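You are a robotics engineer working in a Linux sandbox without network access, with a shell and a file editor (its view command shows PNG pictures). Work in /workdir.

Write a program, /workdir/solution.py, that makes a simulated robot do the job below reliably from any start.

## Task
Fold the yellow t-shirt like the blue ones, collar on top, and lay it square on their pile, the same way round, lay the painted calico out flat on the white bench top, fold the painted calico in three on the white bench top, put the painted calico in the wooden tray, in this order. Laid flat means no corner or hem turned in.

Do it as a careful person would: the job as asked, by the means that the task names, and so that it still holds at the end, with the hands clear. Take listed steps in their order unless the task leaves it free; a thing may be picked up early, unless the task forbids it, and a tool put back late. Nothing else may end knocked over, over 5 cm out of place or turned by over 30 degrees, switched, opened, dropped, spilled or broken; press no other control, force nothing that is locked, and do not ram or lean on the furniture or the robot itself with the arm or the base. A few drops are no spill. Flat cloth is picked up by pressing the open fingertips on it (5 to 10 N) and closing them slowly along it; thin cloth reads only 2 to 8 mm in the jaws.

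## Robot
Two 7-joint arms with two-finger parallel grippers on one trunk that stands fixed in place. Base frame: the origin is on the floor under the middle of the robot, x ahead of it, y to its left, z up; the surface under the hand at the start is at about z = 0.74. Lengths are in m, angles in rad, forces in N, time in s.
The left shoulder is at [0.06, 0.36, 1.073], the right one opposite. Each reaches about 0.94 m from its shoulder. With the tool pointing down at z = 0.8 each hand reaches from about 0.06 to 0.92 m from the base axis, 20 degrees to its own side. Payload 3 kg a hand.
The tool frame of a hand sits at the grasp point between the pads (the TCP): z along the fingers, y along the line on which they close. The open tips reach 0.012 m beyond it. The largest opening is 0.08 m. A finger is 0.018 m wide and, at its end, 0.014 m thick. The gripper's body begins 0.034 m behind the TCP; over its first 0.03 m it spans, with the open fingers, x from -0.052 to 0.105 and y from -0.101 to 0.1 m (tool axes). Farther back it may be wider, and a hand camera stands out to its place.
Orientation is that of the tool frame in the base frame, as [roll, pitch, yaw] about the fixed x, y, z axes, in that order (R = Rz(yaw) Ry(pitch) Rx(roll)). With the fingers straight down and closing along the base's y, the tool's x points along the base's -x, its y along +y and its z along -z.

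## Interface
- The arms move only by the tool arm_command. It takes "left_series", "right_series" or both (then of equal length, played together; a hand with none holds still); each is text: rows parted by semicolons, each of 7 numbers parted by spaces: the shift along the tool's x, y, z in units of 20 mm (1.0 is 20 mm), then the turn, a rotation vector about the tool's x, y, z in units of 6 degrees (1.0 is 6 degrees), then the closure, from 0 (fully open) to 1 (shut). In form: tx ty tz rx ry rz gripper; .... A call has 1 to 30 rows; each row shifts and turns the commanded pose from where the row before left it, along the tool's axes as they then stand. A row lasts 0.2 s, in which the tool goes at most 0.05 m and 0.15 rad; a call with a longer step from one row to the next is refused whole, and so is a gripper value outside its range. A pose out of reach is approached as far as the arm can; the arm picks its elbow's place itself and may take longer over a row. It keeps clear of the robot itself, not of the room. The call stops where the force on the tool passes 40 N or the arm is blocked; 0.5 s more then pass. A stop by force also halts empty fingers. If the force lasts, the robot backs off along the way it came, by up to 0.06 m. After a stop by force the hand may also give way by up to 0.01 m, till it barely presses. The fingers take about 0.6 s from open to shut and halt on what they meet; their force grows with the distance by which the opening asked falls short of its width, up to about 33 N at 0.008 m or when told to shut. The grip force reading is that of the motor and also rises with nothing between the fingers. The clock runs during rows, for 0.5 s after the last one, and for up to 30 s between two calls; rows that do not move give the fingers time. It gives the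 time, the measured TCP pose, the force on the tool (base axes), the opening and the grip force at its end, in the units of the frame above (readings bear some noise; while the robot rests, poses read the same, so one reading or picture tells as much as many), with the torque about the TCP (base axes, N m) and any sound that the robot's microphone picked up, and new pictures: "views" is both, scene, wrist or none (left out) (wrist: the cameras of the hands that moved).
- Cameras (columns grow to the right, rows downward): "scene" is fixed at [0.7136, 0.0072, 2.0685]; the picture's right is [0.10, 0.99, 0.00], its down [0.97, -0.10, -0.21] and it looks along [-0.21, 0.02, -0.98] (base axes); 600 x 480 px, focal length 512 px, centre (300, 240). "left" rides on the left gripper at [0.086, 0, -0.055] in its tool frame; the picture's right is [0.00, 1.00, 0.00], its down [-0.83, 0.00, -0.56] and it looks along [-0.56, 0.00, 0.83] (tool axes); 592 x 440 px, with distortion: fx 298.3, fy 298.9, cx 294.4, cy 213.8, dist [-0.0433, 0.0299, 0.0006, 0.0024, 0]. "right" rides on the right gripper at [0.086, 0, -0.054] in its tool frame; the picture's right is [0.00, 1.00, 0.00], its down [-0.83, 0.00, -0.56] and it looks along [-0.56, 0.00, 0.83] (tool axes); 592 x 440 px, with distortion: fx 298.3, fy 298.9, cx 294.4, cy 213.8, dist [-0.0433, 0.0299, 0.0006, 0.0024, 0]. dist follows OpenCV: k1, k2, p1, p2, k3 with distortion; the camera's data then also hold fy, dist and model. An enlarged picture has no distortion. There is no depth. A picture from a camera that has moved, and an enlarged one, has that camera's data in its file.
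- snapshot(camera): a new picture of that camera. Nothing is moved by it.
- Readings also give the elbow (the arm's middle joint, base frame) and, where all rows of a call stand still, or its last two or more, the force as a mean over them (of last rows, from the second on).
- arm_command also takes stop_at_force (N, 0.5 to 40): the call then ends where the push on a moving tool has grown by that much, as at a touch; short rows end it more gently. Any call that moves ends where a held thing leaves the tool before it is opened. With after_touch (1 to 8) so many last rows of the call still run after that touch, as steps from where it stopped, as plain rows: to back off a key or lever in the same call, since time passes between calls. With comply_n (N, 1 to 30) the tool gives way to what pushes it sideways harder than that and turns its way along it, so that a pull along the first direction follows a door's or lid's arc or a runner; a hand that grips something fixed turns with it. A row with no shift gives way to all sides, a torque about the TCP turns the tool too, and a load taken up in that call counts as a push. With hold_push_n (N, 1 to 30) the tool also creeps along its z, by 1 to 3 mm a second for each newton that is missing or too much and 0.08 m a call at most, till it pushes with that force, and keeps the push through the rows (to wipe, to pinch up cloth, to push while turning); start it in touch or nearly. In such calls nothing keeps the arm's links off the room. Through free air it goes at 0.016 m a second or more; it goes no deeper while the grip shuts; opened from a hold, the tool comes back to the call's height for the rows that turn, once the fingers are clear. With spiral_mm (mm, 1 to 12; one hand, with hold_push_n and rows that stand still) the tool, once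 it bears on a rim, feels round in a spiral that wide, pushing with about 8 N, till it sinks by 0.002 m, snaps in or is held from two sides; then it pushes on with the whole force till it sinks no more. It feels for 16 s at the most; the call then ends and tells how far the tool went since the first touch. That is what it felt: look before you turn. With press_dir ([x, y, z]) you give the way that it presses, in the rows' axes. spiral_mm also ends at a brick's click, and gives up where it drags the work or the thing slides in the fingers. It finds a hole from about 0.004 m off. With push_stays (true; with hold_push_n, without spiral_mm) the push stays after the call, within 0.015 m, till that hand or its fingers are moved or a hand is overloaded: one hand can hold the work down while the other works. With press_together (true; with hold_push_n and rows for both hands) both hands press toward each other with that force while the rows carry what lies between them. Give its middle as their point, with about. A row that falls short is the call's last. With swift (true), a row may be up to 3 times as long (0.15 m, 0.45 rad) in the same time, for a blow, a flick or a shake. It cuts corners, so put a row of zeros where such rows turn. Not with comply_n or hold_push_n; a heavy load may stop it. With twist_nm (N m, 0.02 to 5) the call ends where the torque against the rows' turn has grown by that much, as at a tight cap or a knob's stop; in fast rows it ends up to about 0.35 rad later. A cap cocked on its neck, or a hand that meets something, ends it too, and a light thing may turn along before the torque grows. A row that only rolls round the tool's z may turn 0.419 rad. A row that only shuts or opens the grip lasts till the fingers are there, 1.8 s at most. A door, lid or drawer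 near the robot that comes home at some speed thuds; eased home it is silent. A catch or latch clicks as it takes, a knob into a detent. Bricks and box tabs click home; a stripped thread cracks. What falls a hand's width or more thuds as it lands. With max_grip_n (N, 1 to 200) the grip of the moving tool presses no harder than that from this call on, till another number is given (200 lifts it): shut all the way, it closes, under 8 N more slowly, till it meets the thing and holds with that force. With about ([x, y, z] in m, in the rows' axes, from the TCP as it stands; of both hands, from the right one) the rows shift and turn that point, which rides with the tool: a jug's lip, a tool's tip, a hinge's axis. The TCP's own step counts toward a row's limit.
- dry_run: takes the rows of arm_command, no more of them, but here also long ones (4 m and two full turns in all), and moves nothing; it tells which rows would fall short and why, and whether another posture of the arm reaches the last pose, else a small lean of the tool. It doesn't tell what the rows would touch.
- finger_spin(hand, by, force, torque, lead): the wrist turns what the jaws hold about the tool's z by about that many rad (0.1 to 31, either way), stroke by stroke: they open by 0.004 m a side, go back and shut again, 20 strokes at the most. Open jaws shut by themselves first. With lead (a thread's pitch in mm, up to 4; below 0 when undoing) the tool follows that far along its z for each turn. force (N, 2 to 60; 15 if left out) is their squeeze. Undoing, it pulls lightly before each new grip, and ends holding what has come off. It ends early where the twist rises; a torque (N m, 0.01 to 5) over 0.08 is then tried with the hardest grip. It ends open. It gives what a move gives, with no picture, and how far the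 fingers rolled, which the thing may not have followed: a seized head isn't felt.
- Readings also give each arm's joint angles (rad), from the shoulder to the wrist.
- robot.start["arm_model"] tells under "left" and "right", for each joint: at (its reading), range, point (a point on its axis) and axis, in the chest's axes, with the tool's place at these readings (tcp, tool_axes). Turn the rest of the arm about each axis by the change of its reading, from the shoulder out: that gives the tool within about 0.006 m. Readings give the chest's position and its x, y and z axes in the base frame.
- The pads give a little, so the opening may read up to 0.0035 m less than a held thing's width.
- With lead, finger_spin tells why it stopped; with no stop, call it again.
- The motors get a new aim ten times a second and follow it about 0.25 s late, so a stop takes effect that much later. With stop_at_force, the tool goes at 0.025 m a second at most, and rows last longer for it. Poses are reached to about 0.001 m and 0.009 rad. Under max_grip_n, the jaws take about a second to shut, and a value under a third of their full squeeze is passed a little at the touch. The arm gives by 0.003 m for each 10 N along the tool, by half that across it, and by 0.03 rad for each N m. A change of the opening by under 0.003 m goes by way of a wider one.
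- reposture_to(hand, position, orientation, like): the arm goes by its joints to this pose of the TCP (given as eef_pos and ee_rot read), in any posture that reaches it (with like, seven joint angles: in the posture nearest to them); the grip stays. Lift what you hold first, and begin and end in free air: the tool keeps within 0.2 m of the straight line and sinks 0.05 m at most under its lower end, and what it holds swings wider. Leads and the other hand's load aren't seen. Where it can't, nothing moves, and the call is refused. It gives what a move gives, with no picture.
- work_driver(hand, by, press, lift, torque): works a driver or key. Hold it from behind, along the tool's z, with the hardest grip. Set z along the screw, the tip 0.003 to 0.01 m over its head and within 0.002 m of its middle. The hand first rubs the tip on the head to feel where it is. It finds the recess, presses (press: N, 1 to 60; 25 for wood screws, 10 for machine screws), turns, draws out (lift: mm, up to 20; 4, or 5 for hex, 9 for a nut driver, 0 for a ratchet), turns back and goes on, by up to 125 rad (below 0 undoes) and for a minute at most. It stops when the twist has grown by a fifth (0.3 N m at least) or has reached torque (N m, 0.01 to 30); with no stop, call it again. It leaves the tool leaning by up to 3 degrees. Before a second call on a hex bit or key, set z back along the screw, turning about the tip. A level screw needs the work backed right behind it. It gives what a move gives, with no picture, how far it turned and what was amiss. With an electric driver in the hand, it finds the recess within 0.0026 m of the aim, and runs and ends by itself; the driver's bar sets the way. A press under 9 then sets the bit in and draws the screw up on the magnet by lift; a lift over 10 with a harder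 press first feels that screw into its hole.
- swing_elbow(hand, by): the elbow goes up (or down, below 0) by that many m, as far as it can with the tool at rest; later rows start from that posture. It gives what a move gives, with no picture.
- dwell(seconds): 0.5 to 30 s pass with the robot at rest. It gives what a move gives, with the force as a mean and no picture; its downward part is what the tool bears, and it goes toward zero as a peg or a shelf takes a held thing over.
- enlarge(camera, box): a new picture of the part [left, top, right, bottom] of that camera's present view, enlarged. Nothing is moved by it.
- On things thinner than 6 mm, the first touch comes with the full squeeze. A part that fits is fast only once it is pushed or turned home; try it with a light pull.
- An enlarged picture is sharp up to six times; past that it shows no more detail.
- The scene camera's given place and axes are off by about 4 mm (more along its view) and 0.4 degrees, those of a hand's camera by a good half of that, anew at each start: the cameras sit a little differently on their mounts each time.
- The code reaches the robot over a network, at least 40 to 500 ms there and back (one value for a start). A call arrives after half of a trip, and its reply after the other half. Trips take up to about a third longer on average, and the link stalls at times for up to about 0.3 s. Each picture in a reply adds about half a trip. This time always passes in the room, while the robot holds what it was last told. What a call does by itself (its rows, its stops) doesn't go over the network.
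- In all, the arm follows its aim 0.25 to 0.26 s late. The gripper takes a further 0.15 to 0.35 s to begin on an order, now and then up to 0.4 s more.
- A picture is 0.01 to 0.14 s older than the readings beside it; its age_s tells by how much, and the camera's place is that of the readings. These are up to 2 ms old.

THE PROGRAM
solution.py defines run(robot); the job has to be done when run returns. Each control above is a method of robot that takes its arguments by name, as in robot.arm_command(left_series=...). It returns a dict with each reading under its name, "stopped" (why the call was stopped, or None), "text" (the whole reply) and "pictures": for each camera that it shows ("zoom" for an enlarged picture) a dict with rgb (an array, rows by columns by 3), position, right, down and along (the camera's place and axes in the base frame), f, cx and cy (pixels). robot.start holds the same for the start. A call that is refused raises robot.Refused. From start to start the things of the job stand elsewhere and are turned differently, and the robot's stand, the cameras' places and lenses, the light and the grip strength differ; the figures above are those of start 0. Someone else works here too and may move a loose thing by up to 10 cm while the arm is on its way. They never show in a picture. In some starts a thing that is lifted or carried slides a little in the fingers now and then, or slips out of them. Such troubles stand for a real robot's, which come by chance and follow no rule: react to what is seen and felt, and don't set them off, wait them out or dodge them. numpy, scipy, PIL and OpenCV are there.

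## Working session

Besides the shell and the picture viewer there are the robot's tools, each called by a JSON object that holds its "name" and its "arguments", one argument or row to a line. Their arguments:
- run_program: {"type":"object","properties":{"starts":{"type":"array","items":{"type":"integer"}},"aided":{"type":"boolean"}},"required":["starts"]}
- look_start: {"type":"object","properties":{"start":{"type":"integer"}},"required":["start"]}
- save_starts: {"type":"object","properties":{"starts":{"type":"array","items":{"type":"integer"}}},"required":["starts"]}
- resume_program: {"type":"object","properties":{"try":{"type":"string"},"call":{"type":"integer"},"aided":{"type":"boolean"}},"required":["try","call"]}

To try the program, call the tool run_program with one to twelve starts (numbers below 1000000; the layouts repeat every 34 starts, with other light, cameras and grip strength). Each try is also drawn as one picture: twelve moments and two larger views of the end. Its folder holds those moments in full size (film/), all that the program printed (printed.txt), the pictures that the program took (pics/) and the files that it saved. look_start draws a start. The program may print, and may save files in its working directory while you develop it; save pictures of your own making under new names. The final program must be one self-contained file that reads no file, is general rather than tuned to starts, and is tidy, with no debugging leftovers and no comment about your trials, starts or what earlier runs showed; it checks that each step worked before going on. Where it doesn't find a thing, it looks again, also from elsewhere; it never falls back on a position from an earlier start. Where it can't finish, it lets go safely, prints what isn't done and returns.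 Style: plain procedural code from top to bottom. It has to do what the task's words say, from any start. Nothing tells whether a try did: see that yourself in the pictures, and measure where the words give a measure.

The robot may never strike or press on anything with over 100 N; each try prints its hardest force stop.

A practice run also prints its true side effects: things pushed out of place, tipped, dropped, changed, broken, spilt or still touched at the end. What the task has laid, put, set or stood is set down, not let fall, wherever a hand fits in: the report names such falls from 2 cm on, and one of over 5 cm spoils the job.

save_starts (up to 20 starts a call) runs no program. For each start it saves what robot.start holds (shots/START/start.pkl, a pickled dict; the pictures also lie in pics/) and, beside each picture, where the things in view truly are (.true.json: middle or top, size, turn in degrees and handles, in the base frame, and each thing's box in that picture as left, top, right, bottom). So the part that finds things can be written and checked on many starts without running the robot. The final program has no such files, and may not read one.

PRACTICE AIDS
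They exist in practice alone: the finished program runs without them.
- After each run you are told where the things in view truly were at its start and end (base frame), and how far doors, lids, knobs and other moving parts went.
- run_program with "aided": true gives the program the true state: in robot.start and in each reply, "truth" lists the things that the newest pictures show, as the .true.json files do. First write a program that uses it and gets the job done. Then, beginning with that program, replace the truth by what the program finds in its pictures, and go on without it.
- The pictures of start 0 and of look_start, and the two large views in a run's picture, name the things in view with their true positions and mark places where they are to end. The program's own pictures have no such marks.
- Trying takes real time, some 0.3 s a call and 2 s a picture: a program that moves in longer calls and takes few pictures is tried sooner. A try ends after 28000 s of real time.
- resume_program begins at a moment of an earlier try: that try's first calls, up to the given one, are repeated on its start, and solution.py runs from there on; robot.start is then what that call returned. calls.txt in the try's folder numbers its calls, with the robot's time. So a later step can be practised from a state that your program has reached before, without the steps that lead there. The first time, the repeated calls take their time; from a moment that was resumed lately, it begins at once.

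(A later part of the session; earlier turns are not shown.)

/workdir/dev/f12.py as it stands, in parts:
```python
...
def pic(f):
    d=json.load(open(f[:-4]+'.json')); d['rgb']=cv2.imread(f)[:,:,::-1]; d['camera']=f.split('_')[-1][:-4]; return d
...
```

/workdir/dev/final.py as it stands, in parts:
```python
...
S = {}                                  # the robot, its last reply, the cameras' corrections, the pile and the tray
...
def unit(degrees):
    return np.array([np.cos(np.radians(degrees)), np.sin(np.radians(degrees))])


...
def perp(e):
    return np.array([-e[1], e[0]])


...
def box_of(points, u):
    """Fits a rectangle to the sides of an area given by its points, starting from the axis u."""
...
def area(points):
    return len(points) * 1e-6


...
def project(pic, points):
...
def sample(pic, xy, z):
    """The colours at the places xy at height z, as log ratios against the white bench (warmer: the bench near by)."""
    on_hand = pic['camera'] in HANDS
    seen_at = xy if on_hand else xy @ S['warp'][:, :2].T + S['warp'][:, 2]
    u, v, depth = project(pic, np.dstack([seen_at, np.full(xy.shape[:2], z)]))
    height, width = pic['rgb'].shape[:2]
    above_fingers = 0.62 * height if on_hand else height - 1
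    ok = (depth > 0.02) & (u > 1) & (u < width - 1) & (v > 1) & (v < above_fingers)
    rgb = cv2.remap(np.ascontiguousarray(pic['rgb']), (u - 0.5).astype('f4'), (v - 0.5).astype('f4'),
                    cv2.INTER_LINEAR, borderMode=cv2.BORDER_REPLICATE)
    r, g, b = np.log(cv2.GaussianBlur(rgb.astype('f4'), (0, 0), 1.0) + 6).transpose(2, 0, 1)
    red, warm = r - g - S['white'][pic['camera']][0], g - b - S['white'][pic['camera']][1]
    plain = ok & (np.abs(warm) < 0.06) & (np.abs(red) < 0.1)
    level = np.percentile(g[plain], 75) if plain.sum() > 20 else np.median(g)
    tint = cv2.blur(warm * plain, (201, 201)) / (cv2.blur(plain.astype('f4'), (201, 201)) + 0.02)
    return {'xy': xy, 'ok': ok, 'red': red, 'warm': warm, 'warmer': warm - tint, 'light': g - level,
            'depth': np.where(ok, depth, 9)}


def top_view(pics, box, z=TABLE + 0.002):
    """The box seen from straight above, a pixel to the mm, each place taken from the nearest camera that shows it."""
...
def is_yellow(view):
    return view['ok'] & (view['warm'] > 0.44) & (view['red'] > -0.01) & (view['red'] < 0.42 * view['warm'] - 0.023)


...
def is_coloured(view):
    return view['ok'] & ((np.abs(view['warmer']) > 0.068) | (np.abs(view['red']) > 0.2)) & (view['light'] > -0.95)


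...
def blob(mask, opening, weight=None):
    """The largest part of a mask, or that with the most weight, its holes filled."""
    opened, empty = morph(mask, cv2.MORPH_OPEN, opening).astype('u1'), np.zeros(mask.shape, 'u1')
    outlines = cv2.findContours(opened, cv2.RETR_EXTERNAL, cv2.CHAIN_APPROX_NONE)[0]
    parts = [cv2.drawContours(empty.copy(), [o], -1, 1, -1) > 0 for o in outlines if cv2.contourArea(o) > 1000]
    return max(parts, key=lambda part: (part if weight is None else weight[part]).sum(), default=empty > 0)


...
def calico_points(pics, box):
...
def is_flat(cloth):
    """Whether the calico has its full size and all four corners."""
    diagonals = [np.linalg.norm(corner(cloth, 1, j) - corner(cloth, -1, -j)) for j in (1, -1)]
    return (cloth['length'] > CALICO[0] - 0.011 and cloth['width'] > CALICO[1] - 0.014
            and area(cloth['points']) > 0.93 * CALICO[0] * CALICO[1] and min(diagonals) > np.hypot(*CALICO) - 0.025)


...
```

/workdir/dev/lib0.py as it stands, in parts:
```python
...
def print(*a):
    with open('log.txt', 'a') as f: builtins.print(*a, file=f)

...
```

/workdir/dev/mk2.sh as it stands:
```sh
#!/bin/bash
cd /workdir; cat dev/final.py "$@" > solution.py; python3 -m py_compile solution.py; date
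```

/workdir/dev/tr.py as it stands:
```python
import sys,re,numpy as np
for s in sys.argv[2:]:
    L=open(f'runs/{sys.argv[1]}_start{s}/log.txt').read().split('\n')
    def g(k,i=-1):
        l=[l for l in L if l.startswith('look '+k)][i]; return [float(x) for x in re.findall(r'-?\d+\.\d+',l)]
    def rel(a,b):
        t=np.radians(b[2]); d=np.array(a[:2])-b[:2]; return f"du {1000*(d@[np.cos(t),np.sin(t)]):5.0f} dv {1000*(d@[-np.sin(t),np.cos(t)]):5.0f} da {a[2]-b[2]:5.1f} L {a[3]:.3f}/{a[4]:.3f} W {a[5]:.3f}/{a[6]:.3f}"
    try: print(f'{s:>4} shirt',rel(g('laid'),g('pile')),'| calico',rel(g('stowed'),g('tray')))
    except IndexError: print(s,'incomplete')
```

View /tmp/a.png

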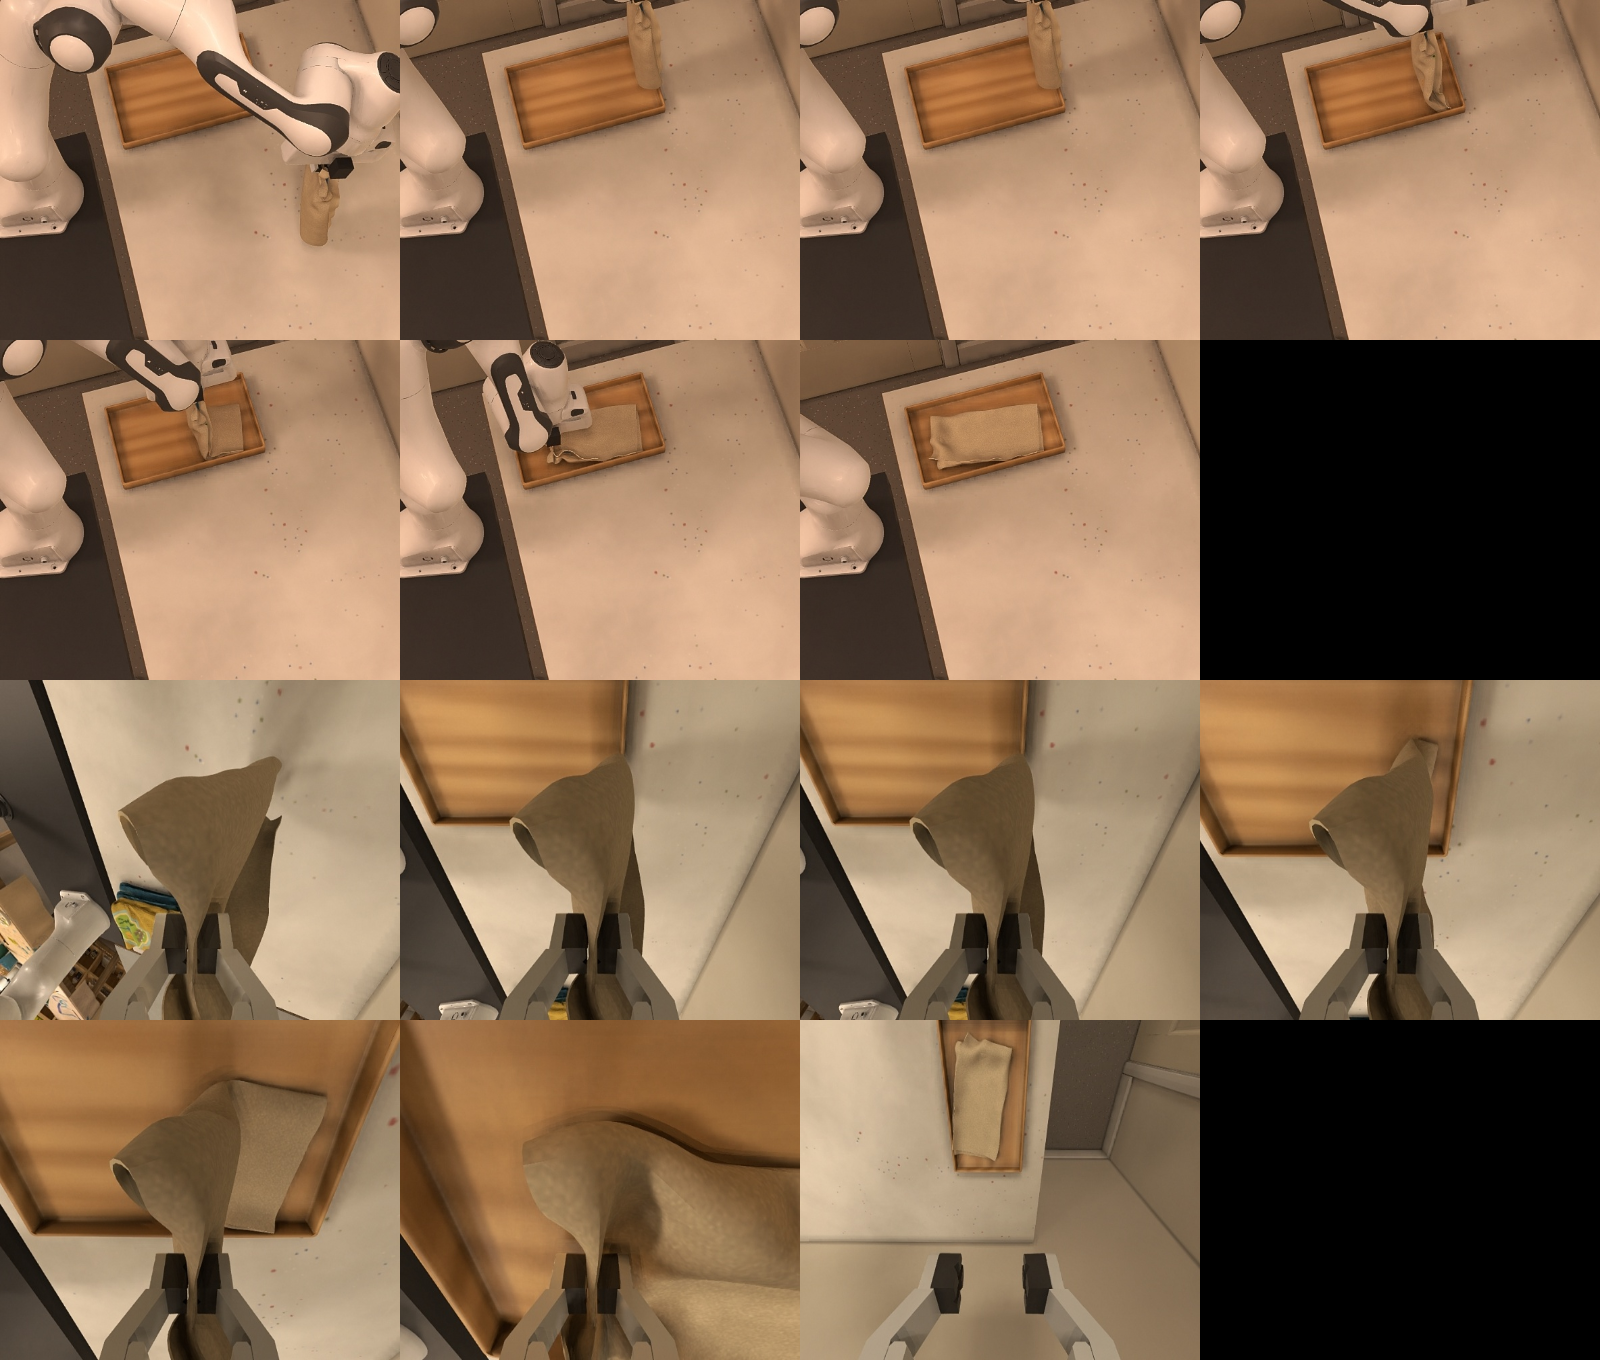

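```bash
cd /workdir && for r in 022 030 032 040; do ss=$(ls -d runs/${r}_start* | grep -v png | sed 's/.*start//'); for s in $ss; do f=runs/${r}_start$s/log.txt; echo "$(python3 dev/tr.py $r $s | sed -E 's/shirt.*calico//; s/L [0-9./]+ W [0-9./]+//g') | $(grep '^pinch' $f | tail -1 | cut -d' ' -f3-4) $(grep '^carry' $f | tail -1 | cut -d' ' -f4) | $(grep 'look calico' $f | tail -1 | cut -d' ' -f3-6) $(grep -c CURL $f)"; done; done | grep -v incomplete | sort -k7 -n
```

```text
5118  du   -16 dv   -22 da -13.2  | l(0.375,0.140,0.7546 g8.1/31) g4.8/21) | (0.492,0.134) a86.4 L0.140/0.148 W0.273/0.276 1
5183  du   -11 dv   -15 da -12.0  | l(0.385,0.191,0.7551 g12.2/26) g6.8/10) | (0.489,0.192) a90.7 L0.140/0.148 W0.272/0.276 0
  26  du   -10 dv   -19 da  -9.2  | l(0.394,0.085,0.7546 g6.5/36) g5.7/33) | (0.501,0.062) a78.0 L0.140/0.146 W0.275/0.280 0
5157  du     0 dv   -12 da  -9.1  | l(0.380,0.103,0.7547 g5.2/41) g4.7/42) | (0.495,0.090) a83.1 L0.140/0.149 W0.272/0.275 0
  30  du    -6 dv   -12 da  -7.7  | l(0.380,0.181,0.7547 g8.7/24) g7.2/20) | (0.494,0.178) a87.4 L0.138/0.150 W0.276/0.279 0
5184  du     2 dv   -15 da  -6.1  | l(0.377,0.194,0.7551 g8.3/20) g4.6/39) | (0.491,0.192) a88.3 L0.139/0.147 W0.273/0.277 0
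2057  du    -1 dv     2 da  -5.9  | l(0.390,0.106,0.7548 g10.3/25) g8.6/20) | (0.504,0.106) a89.9 L0.142/0.146 W0.276/0.280 0
  14  du    -3 dv   -15 da  -4.6  | l(0.379,0.112,0.7567 g8.6/24) g5.2/44) | (0.494,0.116) a91.8 L0.140/0.149 W0.274/0.277 0
5152  du    -7 dv    -6 da  -3.2  | l(0.379,0.141,0.7547 g8.6/23) g7.3/20) | (0.490,0.142) a90.4 L0.139/0.147 W0.273/0.276 0
5138  du     5 dv     1 da  -3.0  | l(0.381,0.138,0.7546 g6.0/12) g4.9/22) | (0.493,0.131) a86.6 L0.141/0.149 W0.271/0.274 0
  25  du    -1 dv    -5 da  -2.8  | l(0.389,0.072,0.7548 g7.7/21) g6.6/18) | (0.496,0.053) a80.8 L0.144/0.154 W0.277/0.280 0
2063  du     2 dv     1 da  -2.7  | l(0.379,0.100,0.7546 g8.5/19) g7.1/14) | (0.495,0.089) a84.0 L0.141/0.148 W0.274/0.276 0
5193  du    -8 dv    -6 da  -2.7  | l(0.375,0.068,0.7547 g9.2/33) g8.2/29) | (0.485,0.061) a86.6 L0.141/0.148 W0.277/0.280 0
5111  du     5 dv    -4 da  -2.5  | l(0.383,0.048,0.7548 g7.0/17) g6.5/16) | (0.496,0.039) a85.5 L0.141/0.148 W0.278/0.283 0
   2  du     8 dv     3 da  -2.4  | l(0.377,0.048,0.7548 g7.4/9) g4.9/4) | (0.493,0.041) a87.1 L0.144/0.149 W0.278/0.282 0
  21  du     6 dv    -1 da  -2.4  | l(0.376,0.119,0.7545 g5.9/12) g5.3/27) | (0.491,0.120) a90.4 L0.138/0.147 W0.274/0.276 0
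2047  du     3 dv     7 da  -2.1  | l(0.383,0.193,0.7554 g9.1/17) g7.9/15) | (0.492,0.193) a89.4 L0.140/0.148 W0.275/0.277 0
5145  du     1 dv    -0 da  -1.9  | l(0.385,0.045,0.7554 g8.0/23) g6.7/21) | (0.493,0.046) a89.3 L0.140/0.148 W0.276/0.279 0
2069  du    -0 dv     5 da  -1.7  | l(0.383,0.172,0.7552 g7.4/27) g6.4/25) | (0.495,0.180) a94.2 L0.140/0.150 W0.273/0.276 0
  24  du     5 dv     3 da  -1.5  | l(0.382,0.082,0.7545 g4.8/45) g4.7/45) | (0.492,0.072) a84.5 L0.141/0.149 W0.276/0.280 0
2046  du     4 dv    -1 da  -1.4  | l(0.374,0.104,0.7545 g8.6/20) g7.7/17) | (0.489,0.116) a95.6 L0.138/0.146 W0.273/0.276 0
2048  du     1 dv     6 da  -0.7  | l(0.394,0.141,0.7551 g8.0/31) g6.7/27) | (0.507,0.141) a90.0 L0.140/0.144 W0.272/0.274 0
  10  du     4 dv     8 da   0.4  | l(0.389,0.171,0.7551 g7.5/26) g6.3/21) | (0.497,0.171) a90.1 L0.140/0.148 W0.274/0.275 0
   3  du     1 dv     4 da   1.3  | l(0.376,0.126,0.7546 g6.1/21) g5.5/39) | (0.488,0.132) a92.5 L0.138/0.147 W0.274/0.278 0
2045  du     4 dv    10 da   1.4  | l(0.377,0.077,0.7545 g7.0/21) g6.1/20) | (0.490,0.078) a90.7 L0.139/0.147 W0.273/0.275 0
  15  du     4 dv    -1 da   1.6  | l(0.389,0.194,0.7550 g8.6/20) g6.7/13) | (0.502,0.186) a86.2 L0.141/0.150 W0.273/0.276 0
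  12  du     5 dv    -3 da   1.7  | l(0.386,0.167,0.7550 g10.4/27) g6.5/17) | (0.493,0.169) a91.7 L0.138/0.147 W0.273/0.275 0
2071  du     6 dv     4 da   1.7  | l(0.387,0.031,0.7547 g11.0/25) g8.3/26) | (0.503,0.026) a86.5 L0.148/0.150 W0.273/0.275 0
5116  du     4 dv    -0 da   1.9  | l(0.380,0.183,0.7556 g8.0/35) g6.2/31) | (0.493,0.185) a91.7 L0.148/0.151 W0.271/0.273 0
5191  du     7 dv     8 da   2.2  | l(0.373,0.108,0.7548 g7.7/26) g7.2/22) | (0.490,0.106) a89.0 L0.139/0.149 W0.272/0.276 0
2056  du     0 dv    -1 da   2.3  | l(0.387,0.172,0.7548 g7.6/24) g7.0/22) | (0.498,0.181) a94.6 L0.139/0.148 W0.276/0.279 0
   9  du    11 dv     8 da   2.5  | l(0.378,0.122,0.7546 g6.0/12) g5.1/31) | (0.496,0.118) a87.5 L0.138/0.146 W0.274/0.277 0
2041  du    12 dv     2 da   3.5  | l(0.376,0.142,0.7549 g7.8/13) g7.0/12) | (0.495,0.147) a92.7 L0.146/0.152 W0.278/0.281 0
2044  du     5 dv    10 da   5.7  | l(0.380,0.130,0.7557 g8.8/26) g7.4/20) | (0.490,0.130) a90.4 L0.138/0.146 W0.273/0.275 0
```

```bash
cd /workdir && cat dev/f12.py | head -30; grep -vE '^(edge|press)' runs/040_start5159/log.txt | cut -c1-140 | tail -32; ls runs/040_start5159/pics | grep -v json | tail -42 | tr '\n' ' '
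```

```text
import sys,json,cv2,re,glob,numpy as np
sys.path.insert(0,'/workdir/dev'); import final as F
def pic(f):
    d=json.load(open(f[:-4]+'.json')); d['rgb']=cv2.imread(f)[:,:,::-1]; d['camera']=f.split('_')[-1][:-4]; return d
def tcp(p):
    r,d,a=(np.array(p[k]) for k in ('right','down','along')); x=-.83*d-.56*a; z=-.56*d+.83*a
    return np.array(p['position'])-.086*x+.055*z, r, z
if __name__=='__main__':
  np.set_printoptions(precision=2,suppress=True,linewidth=220)
  for f in sys.argv[1:]:
    L=open(f.split('/pics')[0]+'/log.txt').readline(); W=eval(L[L.index('{'):]); F.S.update(white={k:np.array(v) for k,v in W.items()},warp=np.eye(2,3))
    p=pic(f); t,r,z=tcp(p); n=r[:2]/np.linalg.norm(r[:2]); n=n if n[0]>0 else -n
    e=t[:2]+n*.0075
    out,side=np.arange(-0.042,0.036,0.001),np.arange(-0.009,0.0095,0.001)
    v=F.sample(p,e+out[:,None,None]*n+side[None,:,None]*F.perp(n),.746)
    print(f,t,F.edge_shift(p,e,n,.746))
    for k in ('warm','red','light'): print(k,np.median(v[k],axis=1)[34::2])
look shirt (0.528,0.092) a0.6 L0.429/0.441 W0.174/0.176 A0.0736
REPOSTURE left l[-0.1,-0.69,-0.34,2.21,-0.22,1.59,-0.38] r[-0.08,-0.68,-0.36,2.2,-0.22,1.59,-0.37] [-0.6, -0.63, -0.0, 2.21, -0.0, 1.56, -0.
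REPOSTURE right l[-0.6,-0.63,-0.0,2.21,-0.0,1.56,-0.61] r[-0.08,-0.68,-0.36,2.2,-0.22,1.59,-0.37] [-0.6, -0.63, -0.0, 2.21, -0.0, 1.56, -0.6
look shirt (0.528,0.041) a0.3 L0.430/0.441 W0.173/0.175 A0.0735
pinch t128 l(0.324,0.108,0.7563 g3.2/41) r(0.321,-0.028,0.7562 g4.2/13)
carry t132 l(0.722,0.109,0.7697 g3.0/41) r(0.717,-0.028,0.7670 g3.9/12)
look shirt (0.650,0.038) a1.6 L0.218/0.225 W0.173/0.176 A0.0374
REPOSTURE right l[-0.72,-0.64,0.08,2.21,0.04,1.56,-0.66] r[-2.47,1.02,2.46,2.15,-0.6,1.84,0.09] [-0.6, -0.63, -0.0, 2.21, -0.0, 1.57, -0.6] 
look packet (0.482,0.039) a0.3 L0.222/0.223 W0.176/0.177 A0.0388
follow [ 0.449 -0.337]
pinch t187 l(0.584,0.106,0.7596 g7.6/13) r(0.583,-0.028,0.7594 g7.2/18)
follow [ 0.449 -0.337]
carry t200 l(0.379,-0.263,0.8094 g7.6/12) r(0.375,-0.400,0.8096 g7.0/15)
REPOSTURE left l[-2.46,1.03,2.44,2.15,-0.61,1.83,0.09] r[-0.61,-0.64,0.01,2.2,0.0,1.57,-0.61] [-0.6, -0.63, -0.0, 2.21, -0.0, 1.57, -0.6] 5.
look laid_packet (0.460,-0.347) a-6.7 L0.215/0.220 W0.187/0.194 A0.0392
look calico (0.722,-0.412) a84.7 L0.254/0.273 W0.214/0.272 A0.0549
look calico (0.734,-0.002) a89.3 L0.303/0.309 W0.245/0.268 A0.0719
look calico (0.480,0.031) a83.8 L0.388/0.404 W0.258/0.284 A0.0929
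look calico (0.492,0.069) a90.6 L0.390/0.408 W0.262/0.285 A0.0947
look calico (0.484,0.059) a87.9 L0.413/0.434 W0.254/0.281 A0.0991
look calico (0.484,0.059) a88.8 L0.417/0.433 W0.256/0.276 A0.0947
pinch t314 l(0.363,0.226,0.7536 g2.5/39) r(0.360,-0.135,0.7538 g2.5/40)
carry t324 l(0.398,0.249,0.7596 g2.5/40) r(0.398,-0.119,0.7591 g2.5/40)
REPOSTURE left l[-1.08,-0.68,0.32,2.2,0.2,1.59,-0.82] r[-0.53,-0.64,-0.04,2.21,-0.02,1.57,-0.57] [-0.6, -0.63, -0.0, 2.21, -0.0, 1.56, -0.6]
look calico (0.505,0.078) a88.6 L0.413/0.430 W0.260/0.274 A0.0948
look calico (0.504,0.094) a88.7 L0.381/0.413 W0.261/0.275 A0.0919
look calico (0.510,0.097) a89.4 L0.373/0.389 W0.252/0.265 A0.0893
look calico (0.492,0.050) a89.3 L0.404/0.430 W0.253/0.261 A0.0891
pinch t393 l(0.378,0.212,0.7537 g2.5/41) r(0.374,-0.144,0.7540 g2.3/40)
carry t403 l(0.397,0.249,0.7580 g2.5/41) r(0.398,-0.120,0.7579 g2.3/41)
look calico (0.505,0.078) a89.2 L0.412/0.431 W0.258/0.269 A0.0979
end t411  2105
054_scene.png 055_zoom.png 064_scene.png 065_zoom.png 067_left.png 068_right.png 077_scene.png 078_zoom.png 088_scene.png 089_zoom.png 090_scene.png 092_left.png 093_right.png 097_scene.png 106_scene.png 107_zoom.png 108_scene.png 109_zoom.png 116_scene.png 117_zoom.png 123_scene.png 124_zoom.png 130_scene.png 131_zoom.png 137_scene.png 138_zoom.png 144_scene.png 145_zoom.png 147_left.png 148_right.png 158_scene.png 159_zoom.png 164_scene.png 165_zoom.png 170_scene.png 171_zoom.png 176_scene.png 177_zoom.png 179_left.png 180_right.png 189_scene.png 190_zoom.png 
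```

```bash
cd /workdir && head -1 runs/040_start5159/log.txt; cat > dev/f16.py <<'EOF'
import sys; sys.path.insert(0,'/workdir/dev')
from f12 import *
d='runs/040_start5159/pics/'
L=open('runs/040_start5159/log.txt').readline(); W=eval(L[L.index('{'):]); F.S.update(white={k:np.array(v) for k,v in W.items()},warp=np.eye(2,3))
out=[]
for n in ('109','145','190'):
    p=pic(d+n+'_zoom.png'); p['camera']='scene'
    box=(0.32,0.68,-0.2,0.33) if n!='109' else (0.54,0.9,-0.62,-0.09)
    v=F.top_view([p],box)
    u_,v_,_=F.project(p,np.dstack([v['xy'],np.full(v['ok'].shape,.742)]))
    rgb=cv2.remap(np.ascontiguousarray(p['rgb']),(u_-.5).astype('f4'),(v_-.5).astype('f4'),1)
    g=lambda a,lo,hi: cv2.cvtColor(np.clip((a-lo)/(hi-lo)*255,0,255).astype('u1'),cv2.COLOR_GRAY2BGR)
    out.append(np.hstack([rgb[:,:,::-1],g(v['warmer'],-.05,.15),g(rgb[:,:,2]*1.,200,255)])[:360,:1590])
    print(rgb[10,10],rgb[100,80],rgb[180,470],rgb[350,500])
cv2.imwrite('/tmp/a.png',np.vstack(out))
EOF
python3 dev/f16.py
```

```text
REPOSTURE left l[-0.11,-0.68,-0.33,2.2,-0.21,1.6,-0.38] r[-0.2,-0.67,-0.27,2.2,-0.16,1.59,-0.42] [-0.59, -0.63, -0.01, 2.21, -0.0, 1.57, -0.6] 1.6 NoneTraceback (most recent call last):
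  File "/workdir/dev/f16.py", line 4, in <module>
    L=open('runs/040_start5159/log.txt').readline(); W=eval(L[L.index('{'):]); F.S.update(white={k:np.array(v) for k,v in W.items()},warp=np.eye(2,3))
                                                              ~~~~~~~^^^^^
ValueError: substring not found
```

View /tmp/a.png

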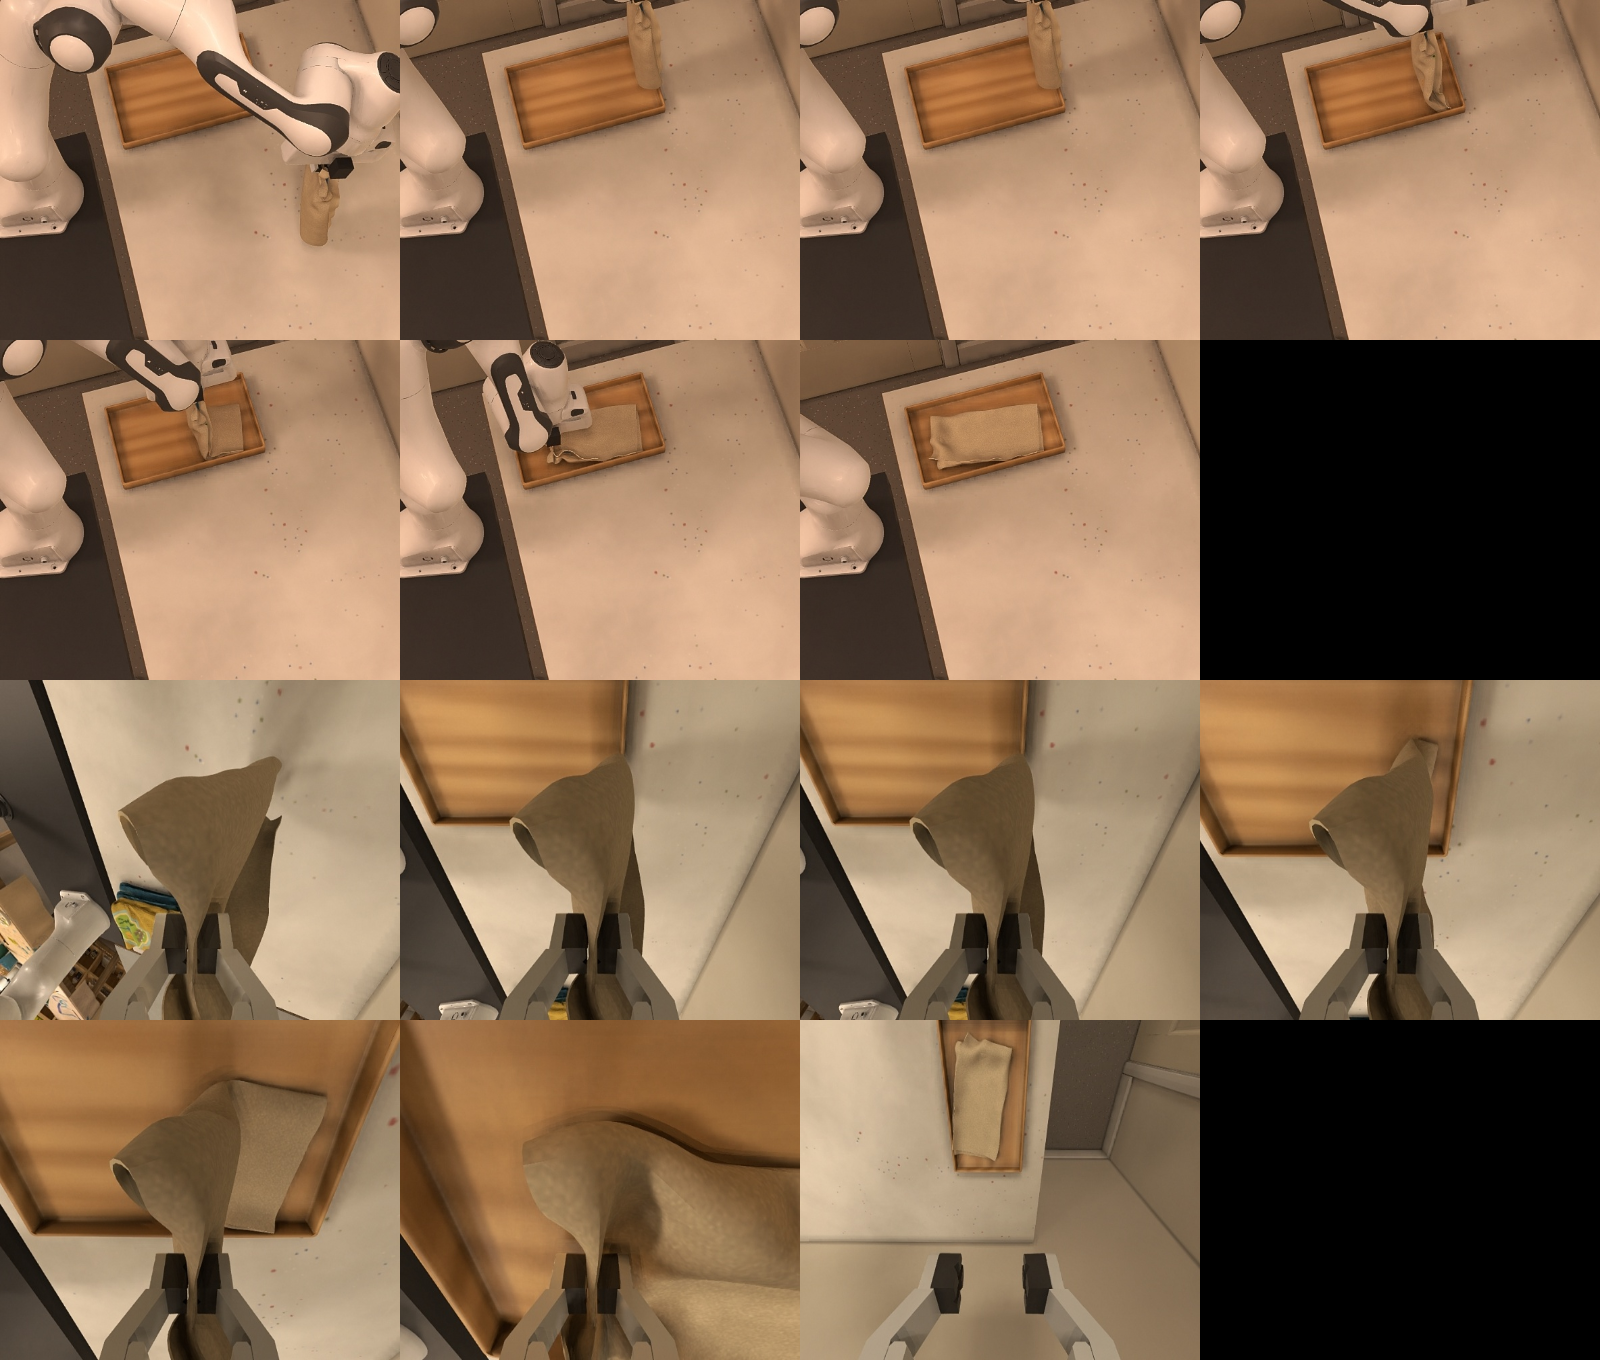

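```bash
cd /workdir && sed -i "s|L=open('runs/040_start5159/log.txt').readline();|L=[l for l in open('runs/040_start5159/log.txt') if l.startswith('warp')][0]; print(L);|" dev/f16.py && python3 dev/f16.py
```

```text
warp [ 0.9984  0.0059  0.0135 -0.0059  0.9984  0.0017] {'left': [0.07, 0.13], 'right': [0.1, 0.15], 'scene': [0.07, 0.16]}

[139  94  56] [255 255 207] [254 254 235] [255 252 215]
[255 249 211] [254 254 191] [237 206 171] [234 202 171]
[254 249 212] [254 247 185] [254 224 164] [231 199 168]
```

View /tmp/a.png

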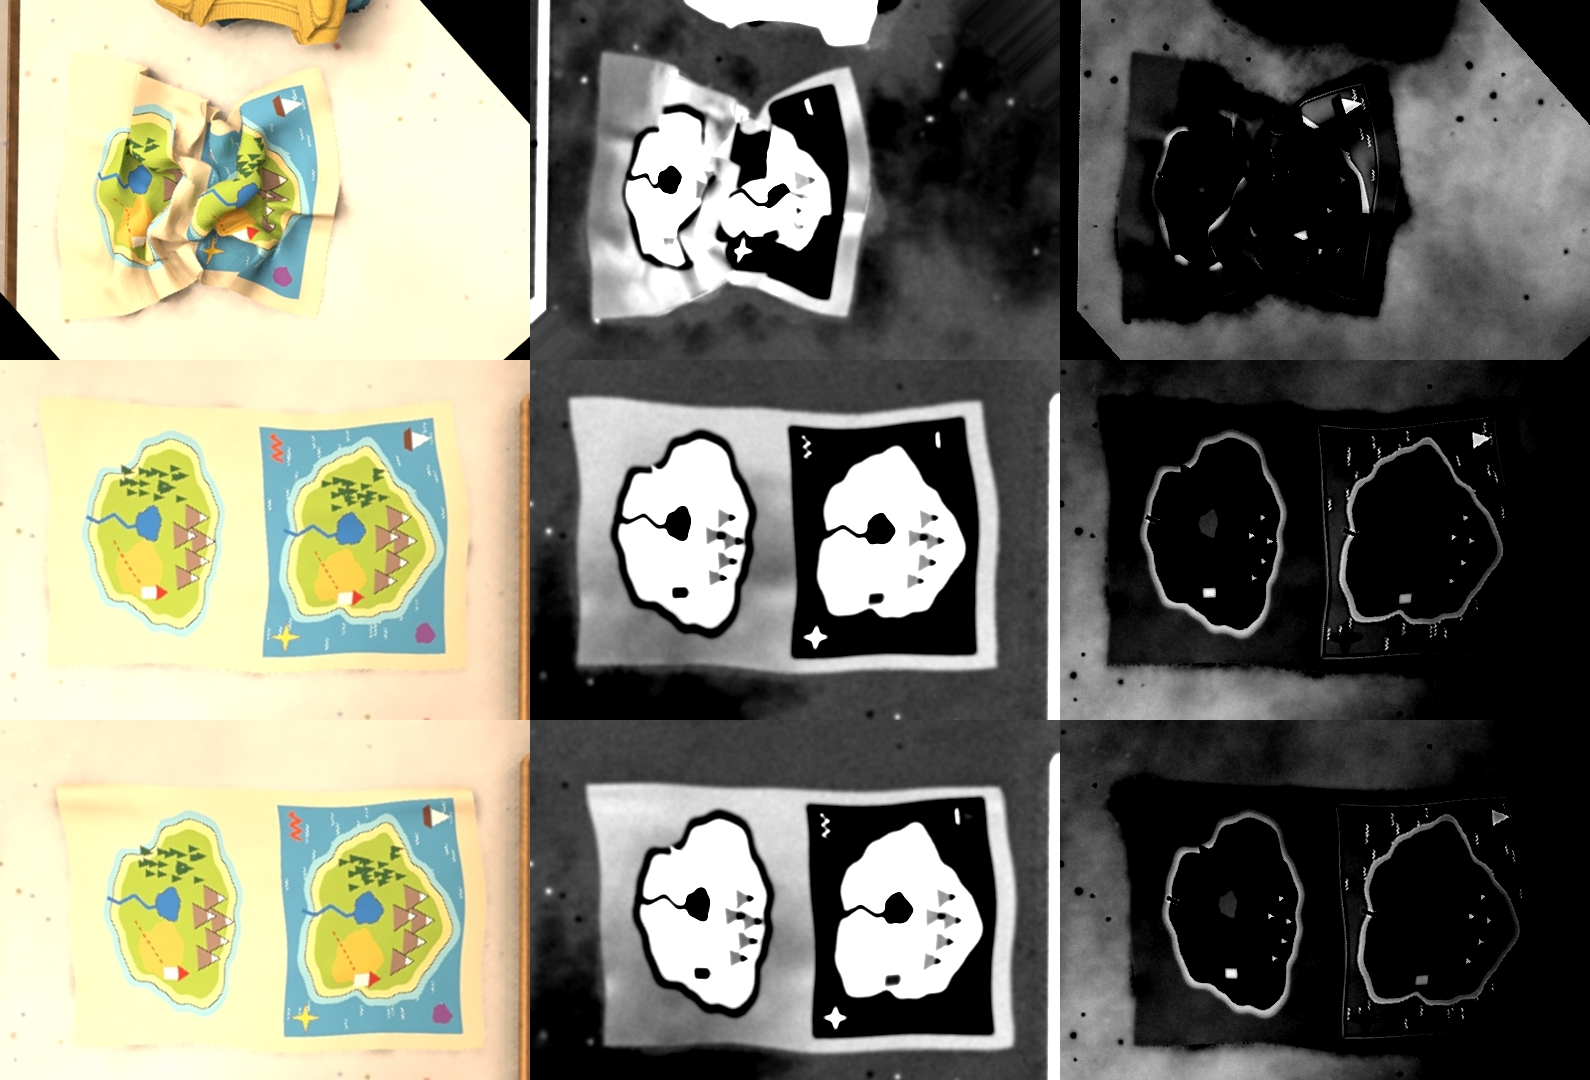

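```bash
cd /workdir && cat > dev/f16.py <<'EOF'
import sys; sys.path.insert(0,'/workdir/dev')
from f12 import *
d='runs/040_start5159/pics/'
L=[l for l in open('runs/040_start5159/log.txt') if l.startswith('warp')][0]; W=eval(L[L.index('{'):]); F.S.update(white={k:np.array(v) for k,v in W.items()},warp=np.array(L[6:L.index(']')].split(),float).reshape(2,3))
def thing(m, a, L, W): return {'mid': np.array(m), 'u': F.unit(a), 'v': F.perp(F.unit(a)), 'length': L, 'width': W}
F.S['pile']=thing((.449,-.337),-1.1,.21,.18); F.S['tray']=thing((.52,.425),0,.349,.208)
out=[]
for n in ('144','189'):
  row=[]
  for p,box in ((pic(d+n+'_scene.png'),(0.32,0.68,-0.2,0.33)),(pic(d+f'{int(n)+1}_zoom.png'),(0.32,0.68,-0.2,0.33))):
    p['camera']='scene'
    v=F.top_view([p],box); P=F.calico_points([p],box)
    im=np.zeros(v['ok'].shape+(3,),'u1'); im[...,0]=F.is_coloured(v)*255; im[...,2]=F.is_yellow(v)*255
    ij=np.round((P-[box[0],box[2]])*1000).astype(int); im[ij[:,0],ij[:,1],1]=160
    row.append(im[:360,:530]); print(F.area(P),F.blob(F.is_yellow(v),7).sum(), F.area(F.calico_points([p],F.BENCH)))
  out.append(np.hstack(row))
cv2.imwrite('/tmp/a.png',np.vstack(out))
EOF
python3 dev/f16.py
```

```text
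0.061423 1832 0.061475999999999996
0.100657 1809 0.099313
0.062675 1991 0.062675
0.09819399999999999 1913 0.098273
```

View /tmp/a.png

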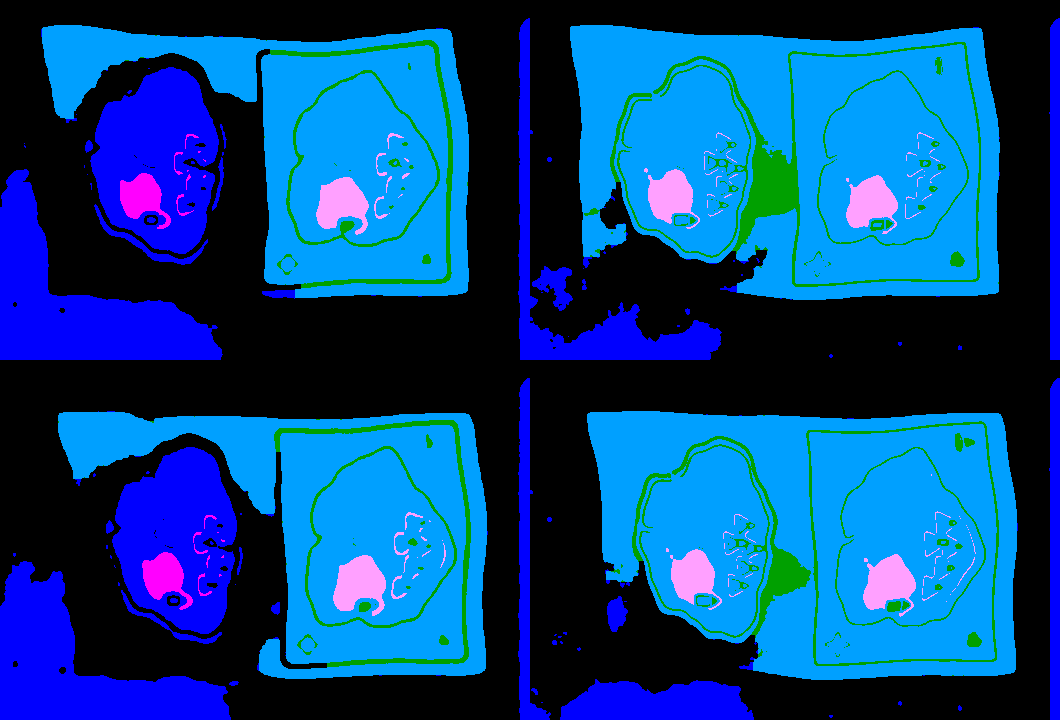

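```bash
cd /workdir && python3 - <<'EOF'
s=open('dev/final.py').read()
old="""    plain = ok & (np.abs(warm) < 0.06) & (np.abs(red) < 0.1)
"""
new="""    burnt = g > np.log(257)             # where the green is at its limit, any warmth that is left counts in full
    warm = np.where(burnt, (warm > 0.02) * np.maximum(warm, 0.11), warm).astype('f4')
    plain = ok & (np.abs(warm) < 0.06) & (np.abs(red) < 0.1)
"""
assert old in s
open('dev/final.py','w').write(s.replace(old,new))
EOF
cat > dev/f16.py <<'EOF'
import sys; sys.path.insert(0,'/workdir/dev')
from f12 import *
d='runs/040_start5159/pics/'
L=[l for l in open('runs/040_start5159/log.txt') if l.startswith('warp')][0]; W=eval(L[L.index('{'):]); F.S.update(white={k:np.array(v) for k,v in W.items()},warp=np.array(L[6:L.index(']')].split(),float).reshape(2,3))
def thing(m, a, L, W): return {'mid': np.array(m), 'u': F.unit(a), 'v': F.perp(F.unit(a)), 'length': L, 'width': W}
F.S['pile']=thing((.449,-.337),-1.1,.21,.18); F.S['tray']=thing((.52,.425),0,.349,.208)
out=[]
for n,c in (('108',(.72,-.4)),('116',(.73,0)),('123',(.48,.03)),('144',(.48,.05)),('170',(.5,.08)),('189',(.5,.08))):
  box=(c[0]-.18,c[0]+.181,c[1]-.26,c[1]+.271)
  for p in (pic(d+n+'_scene.png'),pic(d+f'{int(n)+1}_zoom.png')):
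    p['camera']='scene'
    v=F.top_view([p],box); P=F.calico_points([p],box)
    im=np.zeros(v['ok'].shape+(3,),'u1'); im[...,0]=F.is_coloured(v)*255; im[...,2]=F.is_yellow(v)*255
    ij=np.round((P-[box[0],box[2]])*1000).astype(int); im[ij[:,0],ij[:,1],1]=160
    b=F.box_of(P,F.Y)
    out.append(im[:360,:530]); print(n,F.area(P), F.area(F.calico_points([p],F.BENCH)),round(b['length'],3),round(b['width'],3),F.is_flat(b))
cv2.imwrite('/tmp/a.png',cv2.resize(np.vstack([np.hstack(out[i:i+4]) for i in (0,4,8)]),None,fx=.7,fy=.7))
EOF
python3 dev/f16.py
```

```text
108 0.0489 0.0489 0.225 0.216 False
108 0.060605 0.060604 0.269 0.217 False
116 0.059837999999999995 0.059834 0.207 0.221 False
116 0.097867 0.097857 0.384 0.256 False
123 0.072356 0.07238399999999999 0.384 0.266 False
123 0.101695 0.101772 0.391 0.262 False
144 0.07789299999999999 0.07789599999999999 0.416 0.258 False
144 0.109008 0.109057 0.417 0.259 True
170 0.074123 0.07413 0.406 0.252 False
170 0.10395 0.10396899999999999 0.41 0.253 False
189 0.07683799999999999 0.076856 0.408 0.258 False
189 0.10729999999999999 0.107384 0.412 0.259 True
```

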